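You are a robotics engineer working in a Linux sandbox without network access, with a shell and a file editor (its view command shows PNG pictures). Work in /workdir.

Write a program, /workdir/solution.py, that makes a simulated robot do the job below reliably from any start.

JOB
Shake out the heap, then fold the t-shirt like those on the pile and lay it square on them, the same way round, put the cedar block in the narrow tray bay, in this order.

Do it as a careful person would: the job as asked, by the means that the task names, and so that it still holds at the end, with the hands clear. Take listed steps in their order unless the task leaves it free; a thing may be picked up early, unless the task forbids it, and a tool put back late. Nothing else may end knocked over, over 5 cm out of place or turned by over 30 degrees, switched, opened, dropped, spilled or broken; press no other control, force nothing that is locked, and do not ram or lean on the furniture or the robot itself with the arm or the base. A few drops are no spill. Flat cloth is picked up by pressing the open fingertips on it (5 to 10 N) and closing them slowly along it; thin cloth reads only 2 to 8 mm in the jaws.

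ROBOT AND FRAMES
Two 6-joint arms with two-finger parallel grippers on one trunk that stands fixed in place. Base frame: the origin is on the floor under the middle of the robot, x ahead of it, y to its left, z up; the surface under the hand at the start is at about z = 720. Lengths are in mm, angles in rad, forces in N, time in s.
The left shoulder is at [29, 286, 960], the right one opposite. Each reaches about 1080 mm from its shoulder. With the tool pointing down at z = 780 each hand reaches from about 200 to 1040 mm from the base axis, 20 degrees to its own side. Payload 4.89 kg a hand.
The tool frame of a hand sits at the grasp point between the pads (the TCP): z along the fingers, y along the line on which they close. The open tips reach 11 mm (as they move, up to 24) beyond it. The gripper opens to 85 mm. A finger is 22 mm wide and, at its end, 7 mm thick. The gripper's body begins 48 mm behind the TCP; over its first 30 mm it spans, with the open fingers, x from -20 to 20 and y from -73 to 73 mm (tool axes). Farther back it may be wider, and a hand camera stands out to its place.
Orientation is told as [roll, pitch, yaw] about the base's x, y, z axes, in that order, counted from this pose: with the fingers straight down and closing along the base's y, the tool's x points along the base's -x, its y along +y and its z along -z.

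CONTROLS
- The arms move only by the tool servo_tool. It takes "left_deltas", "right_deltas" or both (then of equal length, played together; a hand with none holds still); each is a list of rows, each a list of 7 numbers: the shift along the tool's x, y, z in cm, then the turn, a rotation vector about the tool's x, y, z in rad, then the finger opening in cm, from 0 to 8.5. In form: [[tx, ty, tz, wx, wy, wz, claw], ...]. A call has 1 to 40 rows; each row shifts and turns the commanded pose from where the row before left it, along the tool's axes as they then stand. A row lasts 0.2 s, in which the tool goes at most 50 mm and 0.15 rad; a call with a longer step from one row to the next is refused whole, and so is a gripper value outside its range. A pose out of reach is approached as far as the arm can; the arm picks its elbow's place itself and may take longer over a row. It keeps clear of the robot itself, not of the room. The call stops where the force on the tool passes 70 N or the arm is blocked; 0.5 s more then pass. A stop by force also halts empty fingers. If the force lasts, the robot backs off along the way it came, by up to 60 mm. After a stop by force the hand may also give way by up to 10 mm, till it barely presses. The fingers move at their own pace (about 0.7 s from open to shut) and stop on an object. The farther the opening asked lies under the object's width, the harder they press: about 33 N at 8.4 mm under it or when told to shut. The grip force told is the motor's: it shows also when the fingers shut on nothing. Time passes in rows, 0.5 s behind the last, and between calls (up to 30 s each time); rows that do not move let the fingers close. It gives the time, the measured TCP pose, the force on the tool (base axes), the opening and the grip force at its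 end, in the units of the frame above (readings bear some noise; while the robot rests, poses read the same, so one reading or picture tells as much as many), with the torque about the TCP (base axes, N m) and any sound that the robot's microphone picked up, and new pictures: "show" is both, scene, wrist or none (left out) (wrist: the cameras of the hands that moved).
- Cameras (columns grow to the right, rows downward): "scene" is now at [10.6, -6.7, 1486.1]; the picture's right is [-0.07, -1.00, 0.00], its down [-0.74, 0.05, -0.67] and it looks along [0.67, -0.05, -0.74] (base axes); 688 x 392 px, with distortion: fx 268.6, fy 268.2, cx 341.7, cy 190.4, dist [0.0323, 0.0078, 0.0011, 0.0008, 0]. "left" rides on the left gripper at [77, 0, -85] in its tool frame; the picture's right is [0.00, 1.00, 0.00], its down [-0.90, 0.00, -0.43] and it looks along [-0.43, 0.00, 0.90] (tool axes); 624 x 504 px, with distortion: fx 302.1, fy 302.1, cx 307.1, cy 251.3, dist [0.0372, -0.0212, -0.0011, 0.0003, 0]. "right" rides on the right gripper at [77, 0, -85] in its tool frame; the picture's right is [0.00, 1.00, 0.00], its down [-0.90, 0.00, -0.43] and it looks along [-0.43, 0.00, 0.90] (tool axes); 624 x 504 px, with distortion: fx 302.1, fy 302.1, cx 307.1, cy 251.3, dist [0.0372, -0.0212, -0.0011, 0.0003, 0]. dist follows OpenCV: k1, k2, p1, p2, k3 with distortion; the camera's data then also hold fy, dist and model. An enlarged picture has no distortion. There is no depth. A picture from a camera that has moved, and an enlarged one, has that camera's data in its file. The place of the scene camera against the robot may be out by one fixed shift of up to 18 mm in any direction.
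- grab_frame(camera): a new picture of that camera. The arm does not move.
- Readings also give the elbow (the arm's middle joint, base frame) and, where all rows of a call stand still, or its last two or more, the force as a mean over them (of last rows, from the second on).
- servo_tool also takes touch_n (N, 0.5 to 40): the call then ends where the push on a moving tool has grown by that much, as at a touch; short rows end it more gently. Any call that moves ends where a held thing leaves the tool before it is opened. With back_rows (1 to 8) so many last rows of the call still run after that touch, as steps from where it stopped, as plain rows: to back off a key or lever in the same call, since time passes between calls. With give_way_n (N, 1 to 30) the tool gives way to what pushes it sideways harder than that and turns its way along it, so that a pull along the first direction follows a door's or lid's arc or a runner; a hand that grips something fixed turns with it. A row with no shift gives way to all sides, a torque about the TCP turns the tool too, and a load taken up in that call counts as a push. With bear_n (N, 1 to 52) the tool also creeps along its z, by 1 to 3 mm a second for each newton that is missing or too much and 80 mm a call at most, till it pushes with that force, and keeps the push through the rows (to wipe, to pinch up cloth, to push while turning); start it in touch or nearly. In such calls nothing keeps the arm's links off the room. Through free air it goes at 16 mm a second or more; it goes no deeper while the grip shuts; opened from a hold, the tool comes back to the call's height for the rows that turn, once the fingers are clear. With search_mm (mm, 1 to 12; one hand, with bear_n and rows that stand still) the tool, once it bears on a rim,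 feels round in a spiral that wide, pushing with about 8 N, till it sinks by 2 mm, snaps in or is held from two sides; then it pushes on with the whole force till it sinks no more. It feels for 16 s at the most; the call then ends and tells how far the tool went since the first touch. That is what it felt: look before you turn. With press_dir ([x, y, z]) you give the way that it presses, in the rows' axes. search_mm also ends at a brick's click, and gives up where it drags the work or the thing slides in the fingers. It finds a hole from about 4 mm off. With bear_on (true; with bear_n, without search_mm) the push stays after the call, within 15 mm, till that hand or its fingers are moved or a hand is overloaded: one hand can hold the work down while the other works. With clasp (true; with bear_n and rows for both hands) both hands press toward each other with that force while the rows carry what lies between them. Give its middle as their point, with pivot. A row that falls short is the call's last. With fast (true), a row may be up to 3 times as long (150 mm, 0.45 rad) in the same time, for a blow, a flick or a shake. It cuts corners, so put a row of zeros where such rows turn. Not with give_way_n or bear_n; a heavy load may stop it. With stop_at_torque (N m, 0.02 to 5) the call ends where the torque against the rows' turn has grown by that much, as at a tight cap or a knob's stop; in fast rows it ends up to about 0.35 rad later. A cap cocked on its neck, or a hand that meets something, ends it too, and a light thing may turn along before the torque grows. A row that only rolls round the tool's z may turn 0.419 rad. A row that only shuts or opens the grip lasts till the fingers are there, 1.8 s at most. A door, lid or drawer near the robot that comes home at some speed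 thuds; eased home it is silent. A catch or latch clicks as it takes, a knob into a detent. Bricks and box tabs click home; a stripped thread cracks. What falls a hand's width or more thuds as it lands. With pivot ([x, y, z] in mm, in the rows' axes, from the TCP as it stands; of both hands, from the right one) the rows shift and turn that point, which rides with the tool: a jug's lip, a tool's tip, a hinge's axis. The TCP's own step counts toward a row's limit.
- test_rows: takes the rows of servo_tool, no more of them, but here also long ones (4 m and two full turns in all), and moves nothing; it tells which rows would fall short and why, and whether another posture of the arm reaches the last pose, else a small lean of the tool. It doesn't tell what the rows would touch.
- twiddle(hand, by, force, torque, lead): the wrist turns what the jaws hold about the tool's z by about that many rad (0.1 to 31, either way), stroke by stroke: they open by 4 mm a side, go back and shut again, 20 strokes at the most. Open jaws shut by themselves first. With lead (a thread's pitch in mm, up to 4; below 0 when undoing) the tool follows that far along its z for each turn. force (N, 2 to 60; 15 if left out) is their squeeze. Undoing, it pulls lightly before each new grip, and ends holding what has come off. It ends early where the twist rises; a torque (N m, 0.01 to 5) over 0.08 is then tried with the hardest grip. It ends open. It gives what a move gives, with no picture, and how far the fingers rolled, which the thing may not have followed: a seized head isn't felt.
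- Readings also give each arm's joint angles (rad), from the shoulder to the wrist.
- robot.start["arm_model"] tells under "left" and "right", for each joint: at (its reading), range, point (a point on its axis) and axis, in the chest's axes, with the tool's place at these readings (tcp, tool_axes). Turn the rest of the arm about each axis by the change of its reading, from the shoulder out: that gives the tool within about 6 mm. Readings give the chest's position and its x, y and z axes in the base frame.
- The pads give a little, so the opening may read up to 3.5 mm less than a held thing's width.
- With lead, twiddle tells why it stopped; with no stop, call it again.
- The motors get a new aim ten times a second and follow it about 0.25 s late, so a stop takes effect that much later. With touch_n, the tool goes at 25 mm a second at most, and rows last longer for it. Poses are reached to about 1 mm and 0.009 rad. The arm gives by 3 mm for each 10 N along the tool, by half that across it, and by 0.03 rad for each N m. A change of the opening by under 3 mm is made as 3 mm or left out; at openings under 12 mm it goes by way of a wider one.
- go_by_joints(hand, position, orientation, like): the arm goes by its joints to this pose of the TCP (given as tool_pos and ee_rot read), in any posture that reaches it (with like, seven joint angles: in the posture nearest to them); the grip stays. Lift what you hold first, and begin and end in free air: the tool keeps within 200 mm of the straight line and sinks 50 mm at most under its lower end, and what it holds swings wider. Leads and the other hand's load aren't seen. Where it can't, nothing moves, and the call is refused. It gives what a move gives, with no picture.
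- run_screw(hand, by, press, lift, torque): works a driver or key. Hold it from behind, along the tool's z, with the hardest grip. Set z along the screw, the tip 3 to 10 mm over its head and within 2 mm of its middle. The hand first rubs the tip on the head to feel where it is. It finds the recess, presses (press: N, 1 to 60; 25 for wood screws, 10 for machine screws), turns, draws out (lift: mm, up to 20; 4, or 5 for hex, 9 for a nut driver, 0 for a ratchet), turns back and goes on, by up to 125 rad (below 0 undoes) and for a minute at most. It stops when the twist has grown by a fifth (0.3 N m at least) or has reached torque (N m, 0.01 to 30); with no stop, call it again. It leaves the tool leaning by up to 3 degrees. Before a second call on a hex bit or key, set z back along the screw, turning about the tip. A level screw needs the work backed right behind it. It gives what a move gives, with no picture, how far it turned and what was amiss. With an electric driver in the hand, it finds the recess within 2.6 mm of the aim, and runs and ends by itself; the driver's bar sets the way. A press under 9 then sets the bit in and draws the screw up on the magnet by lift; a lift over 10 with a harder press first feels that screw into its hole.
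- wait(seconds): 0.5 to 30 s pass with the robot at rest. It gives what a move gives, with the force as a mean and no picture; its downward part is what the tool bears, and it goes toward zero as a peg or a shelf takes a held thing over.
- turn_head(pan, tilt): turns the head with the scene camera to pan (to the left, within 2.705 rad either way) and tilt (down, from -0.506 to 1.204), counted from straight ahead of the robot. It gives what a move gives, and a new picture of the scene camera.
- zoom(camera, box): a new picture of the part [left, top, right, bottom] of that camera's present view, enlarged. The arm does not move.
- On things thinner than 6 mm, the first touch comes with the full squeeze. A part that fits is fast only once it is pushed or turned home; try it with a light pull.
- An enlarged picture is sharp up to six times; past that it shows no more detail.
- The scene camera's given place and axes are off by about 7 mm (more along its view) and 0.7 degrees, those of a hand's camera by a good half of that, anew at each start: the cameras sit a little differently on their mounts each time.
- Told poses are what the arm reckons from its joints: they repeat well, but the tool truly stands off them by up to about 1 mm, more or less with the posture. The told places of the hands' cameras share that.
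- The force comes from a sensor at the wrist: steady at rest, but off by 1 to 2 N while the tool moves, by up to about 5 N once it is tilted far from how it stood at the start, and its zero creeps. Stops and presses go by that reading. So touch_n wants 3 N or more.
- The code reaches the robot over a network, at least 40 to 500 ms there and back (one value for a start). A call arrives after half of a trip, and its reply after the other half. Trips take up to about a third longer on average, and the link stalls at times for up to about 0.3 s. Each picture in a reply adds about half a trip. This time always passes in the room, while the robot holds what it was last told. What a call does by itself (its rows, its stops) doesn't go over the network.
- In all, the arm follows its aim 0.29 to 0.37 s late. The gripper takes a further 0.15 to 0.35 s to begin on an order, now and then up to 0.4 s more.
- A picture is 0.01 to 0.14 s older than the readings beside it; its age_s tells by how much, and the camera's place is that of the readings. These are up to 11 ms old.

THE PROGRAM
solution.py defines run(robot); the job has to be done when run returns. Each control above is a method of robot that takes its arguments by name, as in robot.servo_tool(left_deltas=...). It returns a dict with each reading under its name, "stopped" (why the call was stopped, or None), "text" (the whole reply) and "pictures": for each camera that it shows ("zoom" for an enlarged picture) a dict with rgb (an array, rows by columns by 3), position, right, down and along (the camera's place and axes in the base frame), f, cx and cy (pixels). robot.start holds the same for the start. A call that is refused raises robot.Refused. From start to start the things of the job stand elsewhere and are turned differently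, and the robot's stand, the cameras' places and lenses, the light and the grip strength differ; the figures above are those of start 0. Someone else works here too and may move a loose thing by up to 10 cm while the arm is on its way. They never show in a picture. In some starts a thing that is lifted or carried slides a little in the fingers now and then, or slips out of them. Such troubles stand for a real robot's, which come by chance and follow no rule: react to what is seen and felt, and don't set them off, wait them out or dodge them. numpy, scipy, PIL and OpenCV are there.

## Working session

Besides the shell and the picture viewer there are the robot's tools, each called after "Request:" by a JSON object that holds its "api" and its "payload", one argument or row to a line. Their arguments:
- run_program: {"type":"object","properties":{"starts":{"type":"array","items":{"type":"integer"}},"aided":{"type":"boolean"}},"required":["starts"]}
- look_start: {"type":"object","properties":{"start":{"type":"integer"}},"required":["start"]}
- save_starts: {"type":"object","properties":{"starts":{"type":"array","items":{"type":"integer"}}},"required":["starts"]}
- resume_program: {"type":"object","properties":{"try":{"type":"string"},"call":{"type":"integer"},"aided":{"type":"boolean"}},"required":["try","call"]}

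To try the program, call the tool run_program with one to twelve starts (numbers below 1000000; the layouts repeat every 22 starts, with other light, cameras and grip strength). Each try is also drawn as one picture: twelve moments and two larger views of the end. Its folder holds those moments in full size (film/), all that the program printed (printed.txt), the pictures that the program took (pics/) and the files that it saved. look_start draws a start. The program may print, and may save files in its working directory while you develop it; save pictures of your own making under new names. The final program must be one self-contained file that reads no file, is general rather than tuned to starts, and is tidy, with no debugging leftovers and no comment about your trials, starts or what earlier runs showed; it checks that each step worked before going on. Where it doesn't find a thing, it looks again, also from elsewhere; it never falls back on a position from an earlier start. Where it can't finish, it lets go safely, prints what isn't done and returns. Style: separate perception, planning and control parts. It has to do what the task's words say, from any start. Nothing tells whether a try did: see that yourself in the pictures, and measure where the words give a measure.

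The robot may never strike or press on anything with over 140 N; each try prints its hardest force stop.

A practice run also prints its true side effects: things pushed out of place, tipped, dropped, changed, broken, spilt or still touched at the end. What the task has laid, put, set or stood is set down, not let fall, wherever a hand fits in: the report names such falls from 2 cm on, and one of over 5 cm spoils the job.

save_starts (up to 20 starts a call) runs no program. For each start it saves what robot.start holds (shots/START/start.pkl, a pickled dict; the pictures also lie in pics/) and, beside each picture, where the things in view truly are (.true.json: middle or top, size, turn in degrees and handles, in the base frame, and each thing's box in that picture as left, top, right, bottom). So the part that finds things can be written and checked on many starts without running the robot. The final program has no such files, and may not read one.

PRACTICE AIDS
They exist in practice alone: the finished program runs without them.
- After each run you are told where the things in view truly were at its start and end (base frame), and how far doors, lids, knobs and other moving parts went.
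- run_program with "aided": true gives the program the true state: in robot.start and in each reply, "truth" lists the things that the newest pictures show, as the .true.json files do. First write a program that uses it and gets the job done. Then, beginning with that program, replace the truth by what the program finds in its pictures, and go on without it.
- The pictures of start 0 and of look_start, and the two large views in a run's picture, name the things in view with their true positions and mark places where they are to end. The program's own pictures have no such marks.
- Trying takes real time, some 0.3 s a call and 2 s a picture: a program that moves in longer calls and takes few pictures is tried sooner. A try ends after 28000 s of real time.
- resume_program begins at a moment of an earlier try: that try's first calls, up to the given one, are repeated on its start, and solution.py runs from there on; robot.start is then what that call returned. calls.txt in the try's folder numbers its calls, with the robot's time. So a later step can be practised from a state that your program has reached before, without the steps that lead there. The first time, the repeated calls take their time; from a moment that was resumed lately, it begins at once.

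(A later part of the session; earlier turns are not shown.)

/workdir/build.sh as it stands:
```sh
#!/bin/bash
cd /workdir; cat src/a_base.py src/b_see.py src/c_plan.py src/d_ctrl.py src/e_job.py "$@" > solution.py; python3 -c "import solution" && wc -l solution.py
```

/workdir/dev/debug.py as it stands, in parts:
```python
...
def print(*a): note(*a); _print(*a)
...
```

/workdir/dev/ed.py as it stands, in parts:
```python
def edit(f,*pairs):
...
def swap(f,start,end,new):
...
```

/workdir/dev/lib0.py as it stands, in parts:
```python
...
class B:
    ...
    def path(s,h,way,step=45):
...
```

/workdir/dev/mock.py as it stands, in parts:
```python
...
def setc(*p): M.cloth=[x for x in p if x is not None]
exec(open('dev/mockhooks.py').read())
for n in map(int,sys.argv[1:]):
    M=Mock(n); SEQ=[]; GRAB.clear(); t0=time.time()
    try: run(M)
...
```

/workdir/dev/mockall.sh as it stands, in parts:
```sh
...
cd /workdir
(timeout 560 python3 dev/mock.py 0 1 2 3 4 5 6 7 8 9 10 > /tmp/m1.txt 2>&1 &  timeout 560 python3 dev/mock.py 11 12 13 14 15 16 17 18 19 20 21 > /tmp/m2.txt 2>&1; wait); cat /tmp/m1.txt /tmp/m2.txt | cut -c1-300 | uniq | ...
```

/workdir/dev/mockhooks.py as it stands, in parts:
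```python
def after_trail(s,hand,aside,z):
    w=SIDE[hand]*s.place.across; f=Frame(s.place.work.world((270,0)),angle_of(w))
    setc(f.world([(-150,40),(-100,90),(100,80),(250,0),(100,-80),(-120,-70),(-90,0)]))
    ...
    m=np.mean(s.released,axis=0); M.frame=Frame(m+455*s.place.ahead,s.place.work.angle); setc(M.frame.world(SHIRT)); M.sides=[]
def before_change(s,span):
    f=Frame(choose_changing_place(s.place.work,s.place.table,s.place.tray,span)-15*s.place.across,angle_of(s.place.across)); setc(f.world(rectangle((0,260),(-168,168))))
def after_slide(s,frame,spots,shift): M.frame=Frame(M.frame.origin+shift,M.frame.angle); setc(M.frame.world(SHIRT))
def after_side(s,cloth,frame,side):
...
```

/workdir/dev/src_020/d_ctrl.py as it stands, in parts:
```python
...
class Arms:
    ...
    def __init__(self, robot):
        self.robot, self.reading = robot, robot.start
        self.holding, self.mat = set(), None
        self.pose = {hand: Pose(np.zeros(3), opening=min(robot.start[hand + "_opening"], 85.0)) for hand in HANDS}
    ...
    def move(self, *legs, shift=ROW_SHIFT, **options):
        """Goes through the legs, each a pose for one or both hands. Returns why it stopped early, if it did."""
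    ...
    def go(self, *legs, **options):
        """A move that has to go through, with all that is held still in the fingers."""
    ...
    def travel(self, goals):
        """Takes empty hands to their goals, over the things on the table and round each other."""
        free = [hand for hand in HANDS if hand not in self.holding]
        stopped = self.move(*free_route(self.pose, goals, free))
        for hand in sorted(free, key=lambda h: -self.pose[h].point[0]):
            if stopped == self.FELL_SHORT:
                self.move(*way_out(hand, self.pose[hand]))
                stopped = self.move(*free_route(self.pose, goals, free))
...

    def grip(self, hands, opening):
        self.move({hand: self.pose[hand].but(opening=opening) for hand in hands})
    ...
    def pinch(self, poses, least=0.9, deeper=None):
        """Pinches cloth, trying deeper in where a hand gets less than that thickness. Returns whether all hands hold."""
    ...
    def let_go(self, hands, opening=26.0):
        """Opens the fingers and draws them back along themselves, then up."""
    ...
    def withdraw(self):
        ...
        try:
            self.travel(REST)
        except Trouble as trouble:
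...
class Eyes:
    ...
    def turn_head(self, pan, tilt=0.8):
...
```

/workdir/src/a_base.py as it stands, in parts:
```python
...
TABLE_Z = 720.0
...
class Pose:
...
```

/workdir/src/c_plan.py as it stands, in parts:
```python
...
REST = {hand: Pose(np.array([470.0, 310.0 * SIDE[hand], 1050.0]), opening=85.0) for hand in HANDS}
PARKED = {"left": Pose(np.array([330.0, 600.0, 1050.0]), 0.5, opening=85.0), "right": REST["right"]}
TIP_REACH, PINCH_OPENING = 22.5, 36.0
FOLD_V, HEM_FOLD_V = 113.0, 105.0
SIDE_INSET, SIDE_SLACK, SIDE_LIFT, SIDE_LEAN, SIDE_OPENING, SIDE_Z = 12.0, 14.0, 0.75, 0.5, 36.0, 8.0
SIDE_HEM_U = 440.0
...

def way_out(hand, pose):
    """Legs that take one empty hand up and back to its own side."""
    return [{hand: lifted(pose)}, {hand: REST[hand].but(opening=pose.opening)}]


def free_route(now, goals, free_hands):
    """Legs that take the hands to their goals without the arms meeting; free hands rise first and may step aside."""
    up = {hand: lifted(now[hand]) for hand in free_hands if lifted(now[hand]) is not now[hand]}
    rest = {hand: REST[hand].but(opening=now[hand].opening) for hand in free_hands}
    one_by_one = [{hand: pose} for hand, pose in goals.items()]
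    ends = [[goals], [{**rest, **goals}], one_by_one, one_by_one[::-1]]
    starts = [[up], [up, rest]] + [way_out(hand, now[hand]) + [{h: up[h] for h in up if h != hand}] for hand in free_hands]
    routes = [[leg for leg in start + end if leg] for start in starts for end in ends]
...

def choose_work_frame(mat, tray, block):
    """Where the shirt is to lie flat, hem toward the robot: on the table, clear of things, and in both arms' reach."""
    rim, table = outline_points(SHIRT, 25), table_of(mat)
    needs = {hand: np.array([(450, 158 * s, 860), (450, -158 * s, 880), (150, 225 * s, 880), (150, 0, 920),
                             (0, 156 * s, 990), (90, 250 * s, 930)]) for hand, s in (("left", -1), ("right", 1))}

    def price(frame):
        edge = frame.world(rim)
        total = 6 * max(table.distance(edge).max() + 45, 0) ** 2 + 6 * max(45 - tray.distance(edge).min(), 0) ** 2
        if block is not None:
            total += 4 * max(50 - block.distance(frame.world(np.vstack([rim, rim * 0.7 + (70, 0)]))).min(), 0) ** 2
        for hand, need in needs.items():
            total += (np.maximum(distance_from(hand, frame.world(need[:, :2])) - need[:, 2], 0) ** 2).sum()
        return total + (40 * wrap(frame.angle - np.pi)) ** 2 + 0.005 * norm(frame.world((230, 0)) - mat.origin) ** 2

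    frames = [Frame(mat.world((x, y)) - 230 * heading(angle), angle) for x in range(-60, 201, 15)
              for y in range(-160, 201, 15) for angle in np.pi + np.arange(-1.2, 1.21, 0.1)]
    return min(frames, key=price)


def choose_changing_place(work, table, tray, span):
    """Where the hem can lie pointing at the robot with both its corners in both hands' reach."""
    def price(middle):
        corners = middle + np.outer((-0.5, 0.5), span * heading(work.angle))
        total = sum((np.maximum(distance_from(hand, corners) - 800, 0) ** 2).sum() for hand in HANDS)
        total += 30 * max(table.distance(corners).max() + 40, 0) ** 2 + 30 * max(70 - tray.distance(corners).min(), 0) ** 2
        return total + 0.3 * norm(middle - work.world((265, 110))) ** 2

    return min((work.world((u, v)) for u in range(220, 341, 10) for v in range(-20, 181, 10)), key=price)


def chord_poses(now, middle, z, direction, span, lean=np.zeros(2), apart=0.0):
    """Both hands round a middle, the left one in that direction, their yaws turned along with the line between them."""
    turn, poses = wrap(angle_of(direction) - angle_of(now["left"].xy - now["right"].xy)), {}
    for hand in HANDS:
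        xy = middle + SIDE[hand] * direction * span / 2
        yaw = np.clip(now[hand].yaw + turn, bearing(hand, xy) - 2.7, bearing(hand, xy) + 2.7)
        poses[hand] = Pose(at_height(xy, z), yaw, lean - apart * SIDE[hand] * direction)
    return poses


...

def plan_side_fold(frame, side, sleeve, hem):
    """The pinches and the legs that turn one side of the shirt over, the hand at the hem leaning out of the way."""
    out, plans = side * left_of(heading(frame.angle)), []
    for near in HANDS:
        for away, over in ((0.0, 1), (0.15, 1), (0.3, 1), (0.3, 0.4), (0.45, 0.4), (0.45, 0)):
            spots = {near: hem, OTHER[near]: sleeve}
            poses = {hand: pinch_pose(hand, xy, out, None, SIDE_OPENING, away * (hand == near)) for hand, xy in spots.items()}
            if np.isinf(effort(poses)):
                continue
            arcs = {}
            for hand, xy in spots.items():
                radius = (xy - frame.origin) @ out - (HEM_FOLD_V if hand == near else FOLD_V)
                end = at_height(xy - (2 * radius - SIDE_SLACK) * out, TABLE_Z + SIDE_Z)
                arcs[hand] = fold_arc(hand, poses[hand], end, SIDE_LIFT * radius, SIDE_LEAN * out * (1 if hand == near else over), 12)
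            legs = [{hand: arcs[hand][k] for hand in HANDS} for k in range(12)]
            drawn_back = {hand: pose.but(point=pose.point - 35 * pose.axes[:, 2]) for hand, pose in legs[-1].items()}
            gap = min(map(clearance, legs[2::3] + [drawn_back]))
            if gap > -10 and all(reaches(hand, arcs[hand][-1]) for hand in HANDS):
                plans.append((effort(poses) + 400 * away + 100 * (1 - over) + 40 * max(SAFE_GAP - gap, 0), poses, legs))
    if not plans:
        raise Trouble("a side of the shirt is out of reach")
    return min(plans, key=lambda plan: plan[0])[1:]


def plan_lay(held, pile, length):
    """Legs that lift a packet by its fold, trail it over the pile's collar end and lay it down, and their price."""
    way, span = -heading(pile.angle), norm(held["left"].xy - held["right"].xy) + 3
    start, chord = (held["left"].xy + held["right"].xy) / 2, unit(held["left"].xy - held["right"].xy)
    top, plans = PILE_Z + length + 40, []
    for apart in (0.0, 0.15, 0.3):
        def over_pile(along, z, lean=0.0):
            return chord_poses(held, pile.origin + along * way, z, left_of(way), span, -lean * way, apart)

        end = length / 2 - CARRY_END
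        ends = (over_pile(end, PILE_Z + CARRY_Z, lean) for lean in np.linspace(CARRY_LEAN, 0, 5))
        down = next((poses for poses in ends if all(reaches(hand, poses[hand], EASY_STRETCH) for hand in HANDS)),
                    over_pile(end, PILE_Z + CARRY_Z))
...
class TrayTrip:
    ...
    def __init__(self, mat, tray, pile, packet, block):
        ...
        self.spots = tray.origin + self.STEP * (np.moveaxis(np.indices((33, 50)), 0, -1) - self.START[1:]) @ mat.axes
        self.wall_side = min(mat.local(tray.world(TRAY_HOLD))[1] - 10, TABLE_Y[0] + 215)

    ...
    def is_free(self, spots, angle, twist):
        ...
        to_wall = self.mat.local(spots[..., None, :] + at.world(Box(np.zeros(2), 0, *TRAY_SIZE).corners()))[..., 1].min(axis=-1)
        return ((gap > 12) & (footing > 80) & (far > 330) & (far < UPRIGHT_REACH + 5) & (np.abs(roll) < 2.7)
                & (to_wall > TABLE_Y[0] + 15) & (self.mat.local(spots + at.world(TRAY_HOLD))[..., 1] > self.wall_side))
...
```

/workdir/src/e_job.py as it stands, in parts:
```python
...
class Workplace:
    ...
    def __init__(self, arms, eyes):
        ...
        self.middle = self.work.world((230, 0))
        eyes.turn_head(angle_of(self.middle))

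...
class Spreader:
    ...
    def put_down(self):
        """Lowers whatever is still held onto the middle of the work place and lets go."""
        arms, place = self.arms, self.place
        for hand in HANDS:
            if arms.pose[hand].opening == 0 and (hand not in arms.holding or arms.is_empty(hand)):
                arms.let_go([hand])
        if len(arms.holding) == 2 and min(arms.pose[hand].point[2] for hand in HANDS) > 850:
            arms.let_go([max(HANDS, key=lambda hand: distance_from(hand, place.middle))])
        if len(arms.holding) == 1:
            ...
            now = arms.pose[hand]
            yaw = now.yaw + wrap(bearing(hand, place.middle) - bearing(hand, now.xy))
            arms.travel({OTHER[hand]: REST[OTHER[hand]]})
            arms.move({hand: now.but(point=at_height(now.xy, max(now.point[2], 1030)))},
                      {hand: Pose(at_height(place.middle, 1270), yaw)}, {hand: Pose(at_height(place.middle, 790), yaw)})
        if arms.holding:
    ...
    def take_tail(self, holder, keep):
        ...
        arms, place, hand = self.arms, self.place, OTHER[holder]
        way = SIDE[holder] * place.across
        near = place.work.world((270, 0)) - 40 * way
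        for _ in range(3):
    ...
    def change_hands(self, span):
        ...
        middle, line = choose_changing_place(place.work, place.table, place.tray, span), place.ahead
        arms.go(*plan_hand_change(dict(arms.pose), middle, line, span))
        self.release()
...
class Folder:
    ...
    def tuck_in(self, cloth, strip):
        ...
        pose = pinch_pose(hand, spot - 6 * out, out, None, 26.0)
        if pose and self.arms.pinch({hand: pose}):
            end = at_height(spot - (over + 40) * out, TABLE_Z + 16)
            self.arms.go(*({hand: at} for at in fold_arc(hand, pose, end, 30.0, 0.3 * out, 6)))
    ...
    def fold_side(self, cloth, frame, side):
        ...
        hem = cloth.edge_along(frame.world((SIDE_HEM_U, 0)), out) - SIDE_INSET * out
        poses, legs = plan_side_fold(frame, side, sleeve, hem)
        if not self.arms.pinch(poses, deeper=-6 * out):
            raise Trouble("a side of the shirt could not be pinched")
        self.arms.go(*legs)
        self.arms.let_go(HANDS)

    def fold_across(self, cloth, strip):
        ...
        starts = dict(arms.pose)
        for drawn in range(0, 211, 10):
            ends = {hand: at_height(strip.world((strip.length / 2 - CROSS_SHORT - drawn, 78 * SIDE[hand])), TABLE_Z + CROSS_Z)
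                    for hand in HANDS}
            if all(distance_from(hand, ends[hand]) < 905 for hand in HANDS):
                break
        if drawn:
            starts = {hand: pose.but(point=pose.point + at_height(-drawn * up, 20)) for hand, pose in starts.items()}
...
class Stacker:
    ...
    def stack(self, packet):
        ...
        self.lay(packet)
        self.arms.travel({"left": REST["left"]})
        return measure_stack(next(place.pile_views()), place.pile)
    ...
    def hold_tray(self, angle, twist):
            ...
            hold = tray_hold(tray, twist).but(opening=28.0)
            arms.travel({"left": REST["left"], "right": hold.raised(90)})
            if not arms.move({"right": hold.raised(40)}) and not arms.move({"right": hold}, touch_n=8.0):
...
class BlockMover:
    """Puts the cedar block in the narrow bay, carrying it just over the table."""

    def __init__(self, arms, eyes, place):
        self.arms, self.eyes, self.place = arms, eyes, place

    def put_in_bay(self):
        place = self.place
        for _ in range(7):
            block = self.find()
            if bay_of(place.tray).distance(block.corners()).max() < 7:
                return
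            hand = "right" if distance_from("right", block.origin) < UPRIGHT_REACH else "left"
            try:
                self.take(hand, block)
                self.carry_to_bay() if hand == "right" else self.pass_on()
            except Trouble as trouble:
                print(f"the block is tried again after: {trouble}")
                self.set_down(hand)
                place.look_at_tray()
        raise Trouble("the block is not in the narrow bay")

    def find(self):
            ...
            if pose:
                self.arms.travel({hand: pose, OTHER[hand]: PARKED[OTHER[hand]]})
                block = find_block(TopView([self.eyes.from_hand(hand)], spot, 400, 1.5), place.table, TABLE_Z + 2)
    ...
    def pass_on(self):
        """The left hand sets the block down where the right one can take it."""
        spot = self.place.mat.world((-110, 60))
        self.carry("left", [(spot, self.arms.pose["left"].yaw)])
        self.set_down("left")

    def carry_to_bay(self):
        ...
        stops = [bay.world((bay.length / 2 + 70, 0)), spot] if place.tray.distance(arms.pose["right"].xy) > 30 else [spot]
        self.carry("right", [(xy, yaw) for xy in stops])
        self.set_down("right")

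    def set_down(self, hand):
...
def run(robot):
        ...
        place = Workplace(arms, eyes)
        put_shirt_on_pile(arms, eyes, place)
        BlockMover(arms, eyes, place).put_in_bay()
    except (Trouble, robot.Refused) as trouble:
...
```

```bash
cd /workdir && python3 - <<'EOF'
import sys; sys.path.insert(0,'dev')
from ed import *
P,C,J='src/c_plan.py','src/d_ctrl.py','src/e_job.py'
edit(P,
('''PARKED = {"left": Pose(np.array([330.0, 600.0, 1050.0]), 0.5, opening=85.0), "right": REST["right"]}''',
 '''LEFT_PARKED = Pose(np.array([330.0, 600.0, 1050.0]), 0.5, opening=85.0)'''),
('''def way_out(hand, pose):''','''def rests_beside(place):
    """Where each hand waits while the other works at this place."""
    return {hand: pose.but(point=pose.point + (0, SIDE[hand] * max(1.9 * SIDE[hand] * place[1] - 310, 0), 0))
            for hand, pose in REST.items()}


def way_out(hand, pose, rests):'''),
("{hand: REST[hand].but(opening=pose.opening)}]","{hand: rests[hand].but(opening=pose.opening)}]"),
("def free_route(now, goals, free_hands):","def free_route(now, goals, free_hands, rests):"),
("rest = {hand: REST[hand].but(opening=now[hand].opening) for hand in free_hands}","rest = {hand: rests[hand].but(opening=now[hand].opening) for hand in free_hands}"),
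("[way_out(hand, now[hand]) + [","[way_out(hand, now[hand], rests) + ["),
("        return ((gap > 12) & (footing > 80) & (far > 330) & (far","        return ((gap > 12) & (footing > 80) & (far > self.nearest) & (far"),
("        self.wall_side = min(","        self.nearest = min(distance_from(\"right\", tray.world(TRAY_HOLD)) - 15, 330)\n        self.wall_side = min("),
)
swap(P,'def choose_work_frame(','def choose_changing_place(','''def choose_work_frame(mat, tray, block):
    """Where the shirt is to lie flat, hem toward the robot: on the table, clear of things, and in both arms' reach.

    Where there is no such place, the block has to make room, and one corner of the hem is left to one hand.
    """
    rim, table = outline_points(SHIRT, 25), table_of(mat)

    def price(frame, block, crosswise):
        edge = frame.world(rim)
        total = 6 * max(table.distance(edge).max() + 45, 0) ** 2 + 6 * max(45 - tray.distance(edge).min(), 0) ** 2
        total += 4 * max(50 - gap_to_shirt(block, frame), 0) ** 2
        for hand in HANDS:
            needs = np.array([(450, 158, 860), (450, -158, crosswise), (150, 225, 880), (150, 0, 920), (0, 156, 990), (90, 250, 930)])
            far = distance_from(hand, frame.world(needs[:, :2] * (1, -SIDE[hand])))
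            total += (np.maximum(far - needs[:, 2], 0) ** 2).sum()
        return total + (40 * wrap(frame.angle - np.pi)) ** 2 + 0.005 * norm(frame.world((230, 0)) - mat.origin) ** 2

    frames = [Frame(mat.world((x, y)) - 230 * heading(angle), angle) for x in range(-60, 201, 15)
              for y in range(-160, 201, 15) for angle in np.pi + np.arange(-1.2, 1.21, 0.1)]
    best = min(frames, key=lambda frame: price(frame, block, 880))
    return best if price(best, block, 880) < 45000 else min(frames, key=lambda frame: price(frame, None, 1000))


def gap_to_shirt(block, frame):
    """How far the block lies from a shirt that is flat in this frame."""
    return np.inf if block is None else float(block.distance(frame.world(SHIRT_POINTS)).min())


def choose_parking(block, work, table, tray, heap):
    """A spot far from the work place, to which the right hand can carry the block past the heap and the tray."""
    def worth(spot):
        way = np.linspace(block.origin, spot, 30)
        free = np.linalg.norm(way - heap, axis=1).min() > 150 and tray.distance(way).min() > 120
        return norm(spot - work.world((230, 0))) * (free and 400 < distance_from("right", spot) < UPRIGHT_REACH - 15)

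    return max((table.world((x, y)) for x in range(-300, 301, 20) for y in range(-480, 481, 20)), key=worth)


def choose_lane(work, table):
    """The line across the work place, directed to the left, along which either hand can trail the shirt."""
    def price(lane):
        far = np.array([distance_from(hand, lane.world(SIDE[hand] * np.array([(-160, 0), (340, 0)]))) for hand in HANDS])
        total = (np.maximum(far - 1020, 0) ** 2).sum() + (np.maximum(table.distance(lane.world([(230, 0), (-230, 0)])) + 110, 0) ** 2).sum()
        return total + 0.01 * norm(lane.origin - work.world((270, 0))) ** 2 + (10 * (lane.angle - work.angle + np.pi / 2)) ** 2

    return min((Frame(work.world((270 + u, v)), work.angle - np.pi / 2 + turn) for u in range(0, 201, 20)
                for v in range(-200, 201, 20) for turn in np.linspace(-1.2, 1.2, 17)), key=price)


''')
edit(P,('''    """Where the hem can lie pointing at the robot with both its corners in both hands' reach."""''',
'''    """Where the hem can lie pointing at the robot, its corners in both hands' reach and the shirt to its left, if anywhere."""'''),
('''    return min((work.world((u, v)) for u in range(220, 341, 10) for v in range(-20, 181, 10)), key=price)''',
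'''    middle = min((work.world((u, v)) for u in range(220, 341, 10) for v in range(-20, 181, 10)), key=price)
    return middle if table.distance(middle - 300 * left_of(heading(work.angle))) < -60 else None'''))
swap(P,'def plan_side_fold(','def plan_lay(','''def plan_side_fold(frame, side, sleeve, hem):
    """The strokes, each pinches and legs, that turn one side of the shirt over.

    Two hands do it in one stroke, the one at the hem leaning out of the way; where they cannot, one hand takes two.
    """
    out, plans = side * left_of(heading(frame.angle)), []

    def arc(hand, pose, xy, fold_v, lean):
        radius = (xy - frame.origin) @ out - fold_v
        end = at_height(xy - (2 * radius - SIDE_SLACK) * out, TABLE_Z + SIDE_Z)
        return fold_arc(hand, pose, end, SIDE_LIFT * radius, lean * out, 12)

    for near in HANDS:
        far = OTHER[near]
        for away, over in ((0.0, 1), (0.15, 1), (0.3, 1), (0.3, 0.4), (0.45, 0.4), (0.45, 0)):
            poses = {near: pinch_pose(near, hem, out, None, SIDE_OPENING, away), far: pinch_pose(far, sleeve, out, None, SIDE_OPENING)}
            if np.isinf(effort(poses)):
                continue
            legs = [{near: a, far: b} for a, b in zip(arc(near, poses[near], hem, HEM_FOLD_V, SIDE_LEAN),
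                                                      arc(far, poses[far], sleeve, FOLD_V, SIDE_LEAN * over))]
            drawn_back = {hand: pose.but(point=pose.point - 35 * pose.axes[:, 2]) for hand, pose in legs[-1].items()}
            gap = min(map(clearance, legs[2::3] + [drawn_back]))
            if gap > -10 and all(reaches(hand, pose) for hand, pose in legs[-1].items()):
                plans.append((effort(poses) + 400 * away + 100 * (1 - over) + 40 * max(SAFE_GAP - gap, 0), poses, legs))
    if plans:
        return [min(plans, key=lambda plan: plan[0])[1:]]
    for xy, fold_v in ((sleeve, FOLD_V), (hem, HEM_FOLD_V)):
        hand = min(HANDS, key=lambda h: distance_from(h, xy))
        pose = pinch_pose(hand, xy, out, None, SIDE_OPENING)
        if pose is None:
            raise Trouble("a side of the shirt is out of reach")
        plans.append(({hand: pose}, [{hand: at} for at in arc(hand, pose, xy, fold_v, SIDE_LEAN)]))
    return plans


''')
edit(P,("TIP_REACH, PINCH_OPENING = 22.5, 36.0\n","TIP_REACH, PINCH_OPENING = 22.5, 36.0\nSHIRT_POINTS = np.vstack([(outline_points(SHIRT, 25) - (230, 0)) * share + (230, 0) for share in (1, 0.7, 0.4)])\n"))
edit(C,
("        self.holding, self.mat = set(), None","        self.holding, self.mat, self.rest = set(), None, REST"),
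("        stopped = self.move(*free_route(self.pose, goals, free))\n        for","        stopped = self.move(*free_route(self.pose, goals, free, self.rest))\n        for"),
("self.move(*way_out(hand, self.pose[hand]))","self.move(*way_out(hand, self.pose[hand], self.rest))"),
("                stopped = self.move(*free_route(self.pose, goals, free))","                stopped = self.move(*free_route(self.pose, goals, free, self.rest))"),
("self.travel(REST)","self.travel(self.rest)"))
s=open(J).read()
s=s.replace('REST[OTHER[hand]]','arms.rest[OTHER[hand]]').replace('self.arms.travel({OTHER[hand]: arms.rest[OTHER[hand]], hand','self.arms.travel({OTHER[hand]: self.arms.rest[OTHER[hand]], hand')
s=s.replace('self.arms.travel({"left": REST["left"]})','self.arms.travel({"left": self.arms.rest["left"]})').replace('"left": REST["left"], "right"','"left": arms.rest["left"], "right"')
s=s.replace('PARKED[OTHER[hand]]','self.parked[OTHER[hand]]')
open(J,'w').write(s)
edit(J,
("        eyes.turn_head(angle_of(self.middle))","        self.lane = choose_lane(self.work, self.table)\n        arms.rest = rests_beside(self.lane.origin)\n        eyes.turn_head(angle_of(self.middle))"),
('''            yaw = now.yaw + wrap(bearing(hand, place.middle) - bearing(hand, now.xy))''','''            yaw = now.yaw + wrap(bearing(hand, middle) - bearing(hand, now.xy))'''),
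("distance_from(hand, place.middle))])","distance_from(hand, middle))])"),
("{hand: Pose(at_height(place.middle, 1270), yaw)}, {hand: Pose(at_height(place.middle, 790), yaw)})","{hand: Pose(at_height(middle, 1270), yaw)}, {hand: Pose(at_height(middle, 790), yaw)})"),
('''        arms, place = self.arms, self.place
        for hand in HANDS:
            if arms.pose[hand].opening == 0''','''        arms, middle = self.arms, self.place.lane.origin
        for hand in HANDS:
            if arms.pose[hand].opening == 0'''),
('''        arms, place = self.arms, self.place
        way, line, now = SIDE[hand] * place.across, place.work.world((270, 0)), arms.pose[hand]''','''        arms, lane = self.arms, self.place.lane
        way, line, now = SIDE[hand] * heading(lane.angle), lane.origin, arms.pose[hand]'''),
('''        way = SIDE[holder] * place.across
        near = place.work.world((270, 0)) - 40 * way''','''        way = SIDE[holder] * heading(place.lane.angle)
        near = place.lane.origin - 40 * way'''),
('''        arms.go(*plan_hand_change(''','''        if middle is None:
            arms.let_go([min(HANDS, key=lambda hand: distance_from(hand, place.lane.origin))])
            raise Trouble("the shirt hangs the wrong way round")
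        arms.go(*plan_hand_change('''),
('''        poses, legs = plan_side_fold(frame, side, sleeve, hem)
        if not self.arms.pinch(poses, deeper=-6 * out):
            raise Trouble("a side of the shirt could not be pinched")
        self.arms.go(*legs)
        self.arms.let_go(HANDS)''','''        for poses, legs in plan_side_fold(frame, side, sleeve, hem):
            self.arms.clear_for(poses)
            if not self.arms.pinch(poses, deeper=-6 * out):
                raise Trouble("a side of the shirt could not be pinched")
            self.arms.go(*legs)
            self.arms.let_go(list(poses))'''),
('''        if pose and self.arms.pinch({hand: pose}):
''','''        if pose is None:
            return
        self.arms.clear_for([hand])
        if self.arms.pinch({hand: pose}):
'''),
('''        for drawn in range(0, 211, 10):
            ends = {hand: at_height(strip.world((strip.length / 2 - CROSS_SHORT - drawn, 78 * SIDE[hand])), TABLE_Z + CROSS_Z)
                    for hand in HANDS}
            if all(distance_from(hand, ends[hand]) < 905 for hand in HANDS):
                break
''','''        drawn, ends = plan_cross_ends(strip)
'''),
('''    """Puts the cedar block in the narrow bay, carrying it just over the table."""

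    def __init__(self, arms, eyes, place):
        self.arms, self.eyes, self.place = arms, eyes, place

    def put_in_bay(self):
        place = self.place
        for _ in range(7):
            block = self.find()
            if bay_of(place.tray).distance(block.corners()).max() < 7:
                return
            hand = "right" if distance_from("right", block.origin) < UPRIGHT_REACH else "left"
            try:
                self.take(hand, block)
                self.carry_to_bay() if hand == "right" else self.pass_on()
            except Trouble as trouble:
                print(f"the block is tried again after: {trouble}")
                self.set_down(hand)
                place.look_at_tray()
        raise Trouble("the block is not in the narrow bay")
''','''    """Moves the cedar block, carrying it just over the table."""

    def __init__(self, arms, eyes, place):
        self.arms, self.eyes, self.place = arms, eyes, place
        self.parked = {**arms.rest, "left": LEFT_PARKED}

    def make_room(self):
        """Sets the block aside if it lies where the shirt is to be spread."""
        place = self.place
        if gap_to_shirt(place.block, place.work) < 15:
            spot = choose_parking(place.block, place.work, place.table, place.tray, place.heap)
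            self.bring(lambda block: norm(block.origin - spot) < 60,
                       lambda: self.carry("right", [(spot, self.arms.pose["right"].yaw)]), "out of the shirt's way")

    def put_in_bay(self):
        self.bring(lambda block: bay_of(self.place.tray).distance(block.corners()).max() < 7, self.carry_to_bay, "in the narrow bay")

    def bring(self, is_there, carry, where):
        """Takes the block and has the right hand carry it, till a picture shows it there."""
        for _ in range(8):
            block = self.find()
            if is_there(block):
                return
            hand = "right" if distance_from("right", block.origin) < UPRIGHT_REACH else "left"
            try:
                self.take(hand, block)
                carry() if hand == "right" else self.pass_on()
                self.set_down(hand)
            except Trouble as trouble:
                print(f"the block is tried again after: {trouble}")
                self.set_down(hand)
                self.place.look_at_tray()
        raise Trouble(f"the block is not {where}")
'''),
('''        """The left hand sets the block down where the right one can take it."""
        spot = self.place.mat.world((-110, 60))
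        self.carry("left", [(spot, self.arms.pose["left"].yaw)])
        self.set_down("left")
''','''        """The left hand carries the block to where the right one can take it."""
        self.carry("left", [(self.place.mat.world((-110, 60)), self.arms.pose["left"].yaw)])
'''),
('''        self.carry("right", [(xy, yaw) for xy in stops])
        self.set_down("right")
''','''        self.carry("right", [(xy, yaw) for xy in stops])
'''),
('''        put_shirt_on_pile(arms, eyes, place)
        BlockMover(arms, eyes, place).put_in_bay()''','''        mover = BlockMover(arms, eyes, place)
        mover.make_room()
        put_shirt_on_pile(arms, eyes, place)
        mover.put_in_bay()'''),
)
edit(P,('def plan_lay(','''def plan_cross_ends(strip):
    """How far the strip is drawn toward the robot to bring its collar into reach, and where the hands then lay its hem."""
    def ends(drawn):
        return {hand: at_height(strip.world((strip.length / 2 - CROSS_SHORT - drawn, 78 * SIDE[hand])), TABLE_Z + CROSS_Z) for hand in HANDS}

    drawn = min(range(0, 211, 10), key=lambda d: 0.3 * d + max(905, *(distance_from(hand, end) for hand, end in ends(d).items())))
    return drawn, ends(drawn)


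def plan_lay('''))
edit(C,('''    def grip(self, hands, opening):''','''    def clear_for(self, hands):
        """Takes the other hand to its rest, if only one is to work."""
        if len(hands) == 1:
            self.travel({OTHER[hand]: self.rest[OTHER[hand]] for hand in hands})

    def grip(self, hands, opening):'''))
edit('dev/mockhooks.py',("w=SIDE[hand]*s.place.across; f=Frame(s.place.work.world((270,0)),angle_of(w))","w=SIDE[hand]*heading(s.place.lane.angle); f=Frame(s.place.lane.origin,angle_of(w))"),
("def before_change(s,span):\n","def before_change(s,span):\n    if choose_changing_place(s.place.work,s.place.table,s.place.tray,span) is None: globals()['hangs_print_toward']=lambda *a:True; return setc(Box(s.place.lane.origin,0.3,190,180).corners())\n"))
edit('dev/mock.py',("for n in map(int,sys.argv[1:]):\n","HP=hangs_print_toward\nfor n in map(int,sys.argv[1:]):\n    hangs_print_toward=HP\n"))
EOF
cat > /tmp/w3.py <<'EOF'
exec(open('dev/ld.py').read())
L=pickle.load(open('dev/layouts.pkl','rb'))
for n in map(int,sys.argv[1:]):
    mat,tray,blk=(Box(**d) for d in L[n][:3]); f=choose_work_frame(mat,tray,blk); T=table_of(mat); lane=choose_lane(f,T)
    print(n,'H',mat.local(f.world((462,0))).round(),'th',round(np.degrees(wrap(f.angle+np.pi-mat.angle))),'tab',T.distance(f.world(SHIRT)).max().round(),'gap',round(gap_to_shirt(blk,f)),'lane',mat.local(lane.origin).round(),f.local(lane.origin).round(),round(np.degrees(wrap(lane.angle-f.angle+np.pi/2))),'park',mat.local(choose_parking(blk,f,T,tray,np.array(L[n][3][:2]))).round(),[p.point[1].round() for p in rests_beside(lane.origin).values()])
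EOF
python3 /tmp/w3.py 21 0 1 2 3 4 6 12 18; python3 dev/mock.py 21
```

```text
21 H [-68. -82.] th 73 tab 3.0 gap -10 lane [-48.  50.] [330. -20.] -60 park [ 465. -348.] [np.float64(310.0), np.float64(-586.0)]
0 H [-142.  -25.] th 0 tab -88.0 gap 48 lane [ 50. -25.] [270.  -0.] 0 park [-135.  252.] [np.float64(310.0), np.float64(-310.0)]
1 H [-57. 185.] th -51 tab -39.0 gap 54 lane [65. 36.] [270.   0.] 0 park [-135.  292.] [np.float64(310.0), np.float64(-310.0)]
2 H [-202. -115.] th 0 tab -28.0 gap 169 lane [ -10. -115.] [270.  -0.] 0 park [-135. -668.] [np.float64(310.0), np.float64(-310.0)]
3 H [-217.    5.] th 0 tab -13.0 gap 28 lane [-25.   5.] [270.  -0.] 0 park [-135. -248.] [np.float64(310.0), np.float64(-310.0)]
4 H [-59. 169.] th -45 tab -49.0 gap 70 lane [77. 33.] [270.   0.] 0 park [-135.  292.] [np.float64(310.0), np.float64(-310.0)]
6 H [-57. 170.] th -51 tab -39.0 gap 48 lane [65. 21.] [270.   0.] 0 park [-135.  292.] [np.float64(310.0), np.float64(-310.0)]
12 H [-172.    5.] th 0 tab -58.0 gap 52 lane [20.  5.] [270.  -0.] 0 park [-135. -268.] [np.float64(310.0), np.float64(-310.0)]
18 H [-202.  -10.] th 0 tab -28.0 gap 58 lane [-10. -10.] [270.  -0.] 0 park [-135. -228.] [np.float64(310.0), np.float64(-310.0)]
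   cal [np.float64(2.3), np.float64(0.7)] [ 0.2 -0.4]
spreading goes on after: the shirt hangs the wrong way round
this attempt at the shirt ends: the tray cannot be brought into both hands' reach
this attempt at the shirt ends: the tray cannot be brought into both hands' reach
this attempt at the shirt ends: the tray cannot be brought into both hands' reach
this attempt at the shirt ends: the tray cannot be brought into both hands' reach
not done: the shirt is not on the pile, and the block is not in the bay
21 t=891 cpu=40 last ['return_tr'] 122 {'lay_toward_robot:arms': 13.49, 'fold_across:arms': 32.07} blk [422. 276.] tray [0. 0.]
```

```bash
cd /workdir && cat > /tmp/w4.py <<'EOF'
exec(open('dev/ld.py').read())
L=pickle.load(open('dev/layouts.pkl','rb')); mat,tray,blk=(Box(**d) for d in L[21][:3]); T=table_of(mat)
blk=Box(mat.world((465,-348)),0,70,30); pile=Box(tray.world((25,0)),tray.angle,244,215)
for th in (45,52,58,65,72):
  for hy in (-60,-120,-180):
    t=np.radians(th); H=mat.world((-195+173*np.sin(t),hy)); a=mat.angle+t; A=heading(a); Lf=left_of(A); f=Frame(H+462*A,a+np.pi)
    out=['th%d hy%d'%(th,hy),'tab%d'%T.distance(f.world(SHIRT)).max(),'start%d'%distance_from('left',f.world((0,-160)))]
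    now={h:Pose(at_height(f.world((450,-156*SIDE[h])),740),a) for h in HANDS}
    g=[]
    for k in np.linspace(0,1,6):
        g.append(clearance(chord_poses(now,f.world((462*k,0)),1197-445*k,Lf,320,0.8*A)))
    out.append('lay%d'%min(g))
    for side in (-1,1):
        try:
            pl=plan_side_fold(f,side,f.world((135,side*243)),f.world((440,side*161))); out.append('side%d:%s'%(side,[(round(min(map(clearance,l))) if len(p)==2 else '1h',[round(norm(q.lean),1) for q in p.values()]) for p,l in pl]))
        except Trouble: out.append('noside')
    strip=Box(f.world((228,0)),a,470,205); up=A
    poses={h:pinch_pose(h,strip.world((-235+CROSS_INSET,78*SIDE[h])),up,a-SIDE[h]*np.pi/2,CROSS_OPENING) for h in HANDS}
    drawn,ends=plan_cross_ends(strip); st={h:p.but(point=p.point+at_height(-drawn*up,20)) for h,p in poses.items()}
    arcs={h:fold_arc(h,st[h],ends[h],CROSS_LIFT*235,-CROSS_LEAN*up,18) for h in HANDS}
    out.append('cross pinch%d drawn%d end%d gap%s'%(clearance(poses),drawn,distance_from('left',ends['left']),[round(clearance({h:arcs[h][k] for h in HANDS})) for k in (0,5,11,17)]))
    packet=Box(strip.world((117-drawn,0)),a,238,205); pp=packet_pinches(packet)
    out.append('packet %s lean%.2f'%(round(clearance(pp)),norm(pp['left'].lean)) if all(pp.values()) else 'nopacket')
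    try: stn,tw=TrayTrip(mat,tray,pile,packet,blk).plan(); out.append('tray %s %d'%(mat.local(stn[-1].origin).round(),np.degrees(wrap(stn[-1].angle+np.pi-mat.angle))))
    except Trouble as e: out.append(str(e)[:14])
    print(*out)
EOF
python3 /tmp/w4.py
```

```text
th45 hy-60 tab-25 start1149 lay124 side-1:[(28, [0.3, 0.0])] side1:[('1h', [0.0]), ('1h', [0.0])] cross pinch47 drawn210 end1006 gap[34, 46, 98, 127] packet 49 lean0.00 the tray canno
th45 hy-120 tab-34 start1139 lay67 side-1:[(50, [0.3, 0.0])] side1:[('1h', [0.0]), ('1h', [0.0])] cross pinch41 drawn210 end1008 gap[12, 37, 101, 128] packet 49 lean0.03 the tray canno
th45 hy-180 tab-34 start1132 lay8 side-1:[(26, [0.0, 0.0])] side1:[('1h', [0.0]), ('1h', [0.0])] cross pinch35 drawn210 end1014 gap[-16, 27, 106, 132] packet 51 lean0.10 the tray canno
th52 hy-60 tab-22 start1114 lay100 side-1:[(40, [0.5, 0.0])] side1:[('1h', [0.0]), ('1h', [0.0])] cross pinch40 drawn210 end994 gap[16, 37, 97, 124] packet 42 lean0.00 the tray canno
th52 hy-120 tab-34 start1102 lay46 side-1:[(51, [0.5, 0.0])] side1:[('1h', [0.0]), ('1h', [0.0])] cross pinch31 drawn210 end996 gap[-4, 24, 99, 124] packet 43 lean0.05 the tray canno
th52 hy-180 tab-34 start1093 lay-10 side-1:[(43, [0.5, 0.0])] side1:[('1h', [0.0]), ('1h', [0.0])] cross pinch30 drawn210 end1001 gap[-29, 21, 103, 127] packet 43 lean0.11 the tray canno
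th58 hy-60 tab-20 start1080 lay84 side-1:[(36, [0.5, 0.0])] side1:[('1h', [0.0]), ('1h', [0.0])] cross pinch31 drawn210 end982 gap[3, 26, 94, 120] packet 37 lean0.02 the tray canno
th58 hy-120 tab-34 start1066 lay31 side-1:[(54, [0.5, 0.0])] side1:[('1h', [0.0]), ('1h', [0.0])] cross pinch24 drawn210 end983 gap[-17, 17, 96, 120] packet 35 lean0.06 the tray canno
th58 hy-180 tab-34 start1057 lay-14 side-1:[(48, [0.5, 0.0])] side1:[('1h', [0.0]), ('1h', [0.0])] cross pinch24 drawn210 end988 gap[-36, 14, 99, 122] packet 35 lean0.12 the tray canno
th65 hy-60 tab-6 start1035 lay69 side-1:[(41, [0.5, 0.0])] side1:[('1h', [0.1]), ('1h', [0.0])] cross pinch20 drawn210 end965 gap[-14, 13, 87, 110] packet 27 lean0.02 the tray canno
th65 hy-120 tab-34 start1021 lay24 side-1:[(60, [0.5, 0.0])] side1:[('1h', [0.0]), ('1h', [0.0])] cross pinch17 drawn210 end966 gap[-32, 12, 86, 110] packet 26 lean0.07 the tray canno
th65 hy-180 tab-34 start1010 lay-19 side-1:[(55, [0.5, 0.0])] side1:[('1h', [0.0]), ('1h', [0.0])] cross pinch13 drawn210 end971 gap[-46, 8, 85, 111] packet 22 lean0.13 the tray canno
th72 hy-60 tab9 start986 lay61 side-1:[(118, [0.0, 0.0])] side1:[('1h', [0.2]), ('1h', [0.0])] cross pinch9 drawn210 end946 gap[-32, 9, 69, 98] packet 16 lean0.03 the tray canno
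th72 hy-120 tab-34 start970 lay14 side-1:[(122, [0.0, 0.0])] side1:[('1h', [0.0]), ('1h', [0.0])] cross pinch7 drawn170 end958 gap[-29, 14, 77, 103] packet 23 lean0.09 the tray canno
th72 hy-180 tab-34 start959 lay-37 side-1:[(126, [0.0, 0.0])] side1:[('1h', [0.0]), ('1h', [0.0])] cross pinch1 drawn110 end977 gap[-14, 26, 91, 113] packet 33 lean0.17 the tray canno
```

```bash
cd /workdir && cat > /tmp/w5.py <<'EOF'
exec(open('dev/ld.py').read())
L=pickle.load(open('dev/layouts.pkl','rb')); mat,tray,blk=(Box(**d) for d in L[21][:3]); T=table_of(mat)
blk=Box(mat.world((465,-348)),0,70,30); pile=Box(tray.world((25,0)),tray.angle,244,215)
for th,hy,drawn in ((58,-70,60),(58,-70,130),(58,-70,200)):
    t=np.radians(th); H=mat.world((-200+173*np.sin(t),hy)); a=mat.angle+t; A=heading(a); f=Frame(H+462*A,a+np.pi)
    strip=Box(f.world((228,0)),a,470,205); packet=Box(strip.world((117-drawn,0)),a,238,205); held=packet_pinches(packet)
    trip=TrayTrip(mat,tray,pile,packet,blk); prices=np.array([trip.prices(x) for x in trip.angles])
    print('drawn',drawn,'end',distance_from('left',strip.world((185-drawn,78))).round(),'packet',mat.local(packet.origin).round())
    middle=np.pi/2+np.pi*np.round((bearing('right',tray.origin)-tray.angle-np.pi/2)/np.pi)
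    reach=np.zeros(prices.shape,bool)
    for tw in middle+np.array([-np.pi,0,np.pi]):
        st=trip.steps_from_start(tw); print('  twist',round(tw,2),np.isfinite(st).sum(),np.isfinite(st+prices).sum()); reach|=np.isfinite(st)
    tot=np.where(reach,prices,np.inf)
    for ai in range(61):
        if np.isfinite(tot[ai]).any():
          for rank in (0,10,30):
            k=np.unravel_index(np.argsort(tot[ai],axis=None)[rank],tot[ai].shape); cell=(ai,*k)
            if not np.isfinite(tot[cell]): continue
            p=pile.carried(tray,trip.station(cell))
            way=-heading(p.angle); o=lambda al,z,ap=0:chord_poses(held,p.origin+al*way,z,left_of(way),159,apart=ap)
            P=lambda ap:[o(-154,1043,ap),o(-125,1003,ap),o(-15,900,ap),o(92,799,ap)]
            print('   th',round(np.degrees(wrap(p.angle+np.pi-mat.angle))),'at',mat.local(p.origin).round(),'price',round(tot[cell]),'lay',plan_lay(held,p,238)[0],'gaps',[round(clearance(q)) for q in P(0)],[round(clearance(q)) for q in P(.3)],'L',[round(distance_from('left',q['left'].xy)) for q in P(0)[::3]],'R',[round(distance_from('right',q['right'].xy)) for q in P(0)[::3]])
EOF
python3 /tmp/w5.py | cut -c1-150 | awk 'NR<70'
```

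```text
drawn 60 end 1064.0 packet [101. 177.]
  twist -4.71 1 0
  twist -1.57 19727 4169
  twist 1.57 25340 10156
   th 13 at [-145. -124.] price 2962 lay 0.0 gaps [59, 59, 59, 67] [116, 116, 116, 116] L [712, 929] R [244, 449]
   th 13 at [-145. -214.] price 3570 lay 0.0 gaps [51, 54, 57, 72] [37, 80, 116, 119] L [746, 951] R [172, 402]
   th 13 at [-115. -229.] price 4344 lay 0.0 gaps [46, 50, 58, 81] [59, 72, 116, 125] L [780, 984] R [185, 423]
   th 21 at [-144. -127.] price 2500 lay 0.0 gaps [59, 59, 59, 65] [116, 116, 116, 116] L [718, 915] R [237, 463]
   th 21 at [-144. -217.] price 3043 lay 0.0 gaps [27, 39, 52, 69] [18, 50, 116, 116] L [755, 936] R [172, 414]
   th 21 at [-144. -292.] price 3741 lay inf gaps [-71, -26, 31, 62] [-81, -62, 65, 119] L [793, 960] R [141, 386]
   th 29 at [-143. -131.] price 2075 lay 0.0 gaps [53, 54, 57, 58] [116, 116, 116, 116] L [729, 901] R [236, 476]
   th 29 at [-128. -191.] price 2543 lay 0.0 gaps [27, 36, 49, 65] [54, 77, 116, 116] L [768, 928] R [208, 454]
   th 29 at [ -98. -191.] price 3172 lay 0.0 gaps [29, 36, 49, 76] [70, 95, 116, 118] L [795, 957] R [234, 480]
   th 37 at [-141. -118.] price 1647 lay 0.0 gaps [44, 47, 53, 55] [115, 116, 116, 116] L [738, 884] R [252, 497]
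   th 37 at [-141. -208.] price 2036 lay 150.0 gaps [-7, 8, 36, 47] [-15, 26, 116, 116] L [778, 903] R [201, 444]
   th 37 at [-126. -268.] price 2621 lay inf gaps [-51, -28, 16, 47] [-82, -50, 72, 116] L [823, 935] R [199, 430]
   th 45 at [-139. -106.] price 1292 lay 0.0 gaps [30, 36, 48, 52] [108, 116, 116, 116] L [750, 867] R [273, 518]
   th 45 at [-139. -196.] price 1599 lay 150.0 gaps [-17, -2, 27, 41] [-9, 28, 116, 116] L [791, 885] R [225, 462]
   th 45 at [-124. -256.] price 2065 lay inf gaps [-56, -37, 8, 34] [-82, -40, 69, 116] L [835, 917] R [224, 444]
   th 53 at [-136.  -93.] price 1011 lay 0.0 gaps [17, 24, 40, 47] [107, 116, 116, 116] L [764, 851] R [297, 539]
   th 53 at [-106. -123.] price 1219 lay 150.0 gaps [5, 12, 31, 42] [78, 100, 116, 116] L [804, 885] R [305, 541]
   th 53 at [-121. -243.] price 1604 lay inf gaps [-56, -46, 0, 20] [-77, -39, 64, 116] L [851, 899] R [251, 458]
   th 61 at [-133.  -95.] price 822 lay 150.0 gaps [-1, 7, 27, 39] [84, 104, 116, 116] L [788, 838] R [317, 548]
   th 61 at [-133. -170.] price 980 lay 150.0 gaps [-39, -25, 9, 26] [-3, 24, 111, 116] L [823, 852] R [281, 496]
   th 61 at [-103. -215.] price 1305 lay inf gaps [-37, -37, -6, 15] [-43, -17, 74, 116] L [872, 893] R [296, 493]
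   th 69 at [-115. -127.] price 688 lay 150.0 gaps [-34, -24, 6, 21] [27, 50, 111, 116] L [840, 846] R [338, 544]
   th 69 at [-130. -172.] price 825 lay 495.0381274195354 gaps [-50, -44, -5, 15] [-21, 4, 91, 116] L [849, 841] R [306, 503]
   th 69 at [ -70. -157.] price 1321 lay 150.0 gaps [-10, -16, -5, 12] [1, 25, 103, 116] L [894, 896] R [368, 558]
   th 77 at [-112. -143.] price 624 lay 539.8565631378449 gaps [-34, -41, -14, 8] [-9, 15, 97, 115] L [874, 838] R [358, 539]
   th 77 at [ -97. -173.] price 873 lay inf gaps [-19, -31, -24, 1] [-36, -11, 74, 108] L [902, 860] R [361, 530]
   th 77 at [ -82. -218.] price 1576 lay inf gaps [-27, -10, -30, -11] [-73, -48, 38, 100] L [938, 887] R [365, 513]
   th 85 at [-108. -143.] price 701 lay 643.6285198550598 gaps [-21, -36, -31, -5] [-26, -3, 78, 104] L [901, 830] R [385, 543]
   th 85 at [-123. -203.] price 1074 lay inf gaps [-17, -35, -48, -17] [-80, -55, 26, 96] L [919, 832] R [352, 490]
   th 85 at [-123. -278.] price 1940 lay inf gaps [-70, -67, -64, -39] [-82, -93, -38, 57] L [962, 858] R [341, 443]
   th 93 at [-120. -143.] price 931 lay inf gaps [-16, -38, -46, -18] [-39, -18, 60, 96] L [915, 809] R [398, 535]
   th 93 at [-105. -203.] price 1534 lay inf gaps [-26, -10, -65, -35] [-78, -67, 13, 87] L [959, 840] R [393, 502]
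   th 93 at [ -90. -248.] price 2483 lay inf gaps [-65, -44, -46, -48] [-101, -87, -20, 69] L [996, 870] R [400, 484]
   th 101 at [-116. -143.] price 1297 lay inf gaps [0, -25, -62, -34] [-45, -27, 45, 88] L [942, 804] R [425, 535]
   th 101 at [ -86. -173.] price 1910 lay inf gaps [-5, 7, -62, -45] [-64, -47, 24, 83] L [983, 842] R [443, 533]
   th 101 at [-116. -278.] price 3103 lay inf gaps [-84, -72, -57, -68] [-80, -90, -60, 23] L [1015, 851] R [391, 440]
   th 109 at [-113. -127.] price 1653 lay 821.0745423703423 gaps [10, -17, -73, -46] [-36, -23, 44, 82] L [961, 798] R [458, 546]
   th 109 at [ -98. -187.] price 2486 lay inf gaps [-10, 4, -69, -62] [-69, -56, -1, 77] L [1003, 831] R [449, 509]
   th 109 at [ -53. -187.] price 3756 lay inf gaps [-2, 9, -33, -67] [-52, -42, 8, 76] L [1042, 873] R [492, 541]
   th 117 at [-110.  -81.] price 1817 lay inf gaps [12, -17, -77, -54] [-9, 3, 61, 80] L [966, 786] R [506, 581]
   th 117 at [-110. -171.] price 2756 lay inf gaps [6, 8, -76, -70] [-57, -45, 1, 74] L [1007, 812] R [465, 508]
   th 117 at [ -95. -231.] price 4043 lay inf gaps [-34, -21, -52, -81] [-70, -74, -35, 30] L [1050, 848] R [460, 473]
   th 125 at [-107.  -49.] price 2138 lay 450.71441921363487 gaps [16, -14, -81, -64] [8, 17, 67, 77] L [977, 780] R [549, 603]
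   th 125 at [-107. -139.] price 3041 lay inf gaps [36, 8, -73, -77] [-29, -20, 18, 74] L [1015, 805] R [501, 527]
   th 125 at [ -77. -184.] price 4393 lay inf gaps [24, 24, -50, -81] [-18, -28, -3, 53] L [1062, 848] R [510, 510]
   th 14 at [-145. -124.] price 2905 lay 0.0 gaps [59, 59, 59, 67] [116, 116, 116, 116] L [712, 928] R [243, 451]
   th 14 at [-145. -214.] price 3505 lay 0.0 gaps [49, 52, 57, 72] [36, 77, 116, 118] L [747, 949] R [172, 403]
   th 14 at [-145. -289.] price 4262 lay inf gaps [-43, -12, 41, 70] [-53, -33, 75, 123] L [782, 973] R [131, 376]
   th 22 at [-144. -128.] price 2447 lay 0.0 gaps [59, 59, 59, 65] [116, 116, 116, 116] L [719, 914] R [236, 464]
   th 22 at [-129. -188.] price 2982 lay 0.0 gaps [46, 49, 55, 72] [79, 98, 116, 116] L [757, 941] R [203, 443]
   th 22 at [-144. -293.] price 3672 lay inf gaps [-71, -28, 29, 61] [-79, -66, 63, 118] L [794, 958] R [143, 387]
   th 30 at [-143. -131.] price 2026 lay 0.0 gaps [51, 53, 56, 57] [116, 116, 116, 116] L [730, 899] R [236, 477]
   th 30 at [-113. -146.] price 2485 lay 0.0 gaps [46, 49, 54, 70] [116, 116, 116, 116] L [764, 931] R [248, 492]
   th 30 at [ -98. -191.] price 3106 lay 0.0 gaps [26, 34, 48, 75] [66, 91, 116, 117] L [796, 956] R [235, 481]
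   th 38 at [-141. -119.] price 1606 lay 0.0 gaps [42, 45, 52, 55] [112, 116, 116, 116] L [740, 882] R [253, 498]
   th 38 at [-141. -209.] price 1989 lay 150.0 gaps [-9, 6, 34, 46] [-17, 24, 116, 116] L [781, 902] R [203, 445]
   th 38 at [-126. -269.] price 2564 lay inf gaps [-53, -30, 15, 45] [-82, -51, 70, 116] L [825, 934] R [201, 431]
   th 46 at [-138. -106.] price 1259 lay 0.0 gaps [28, 34, 47, 51] [106, 116, 116, 116] L [752, 865] R [274, 520]
   th 46 at [-138. -196.] price 1560 lay 150.0 gaps [-20, -4, 26, 40] [-11, 26, 116, 116] L [794, 884] R [227, 463]
   th 46 at [-123. -256.] price 2017 lay inf gaps [-58, -39, 7, 32] [-84, -42, 66, 116] L [838, 915] R [227, 445]
   th 54 at [-136.  -94.] price 985 lay 0.0 gaps [15, 22, 39, 46] [105, 116, 116, 116] L [767, 849] R [299, 540]
   th 54 at [-106. -124.] price 1182 lay 150.0 gaps [2, 10, 30, 41] [74, 97, 116, 116] L [807, 883] R [308, 542]
   th 54 at [-121. -244.] price 1566 lay inf gaps [-55, -47, -2, 19] [-78, -41, 62, 116] L [854, 898] R [254, 459]
drawn 130 end 1022.0 packet [ 64. 117.]
  twist -4.71 1 0
```

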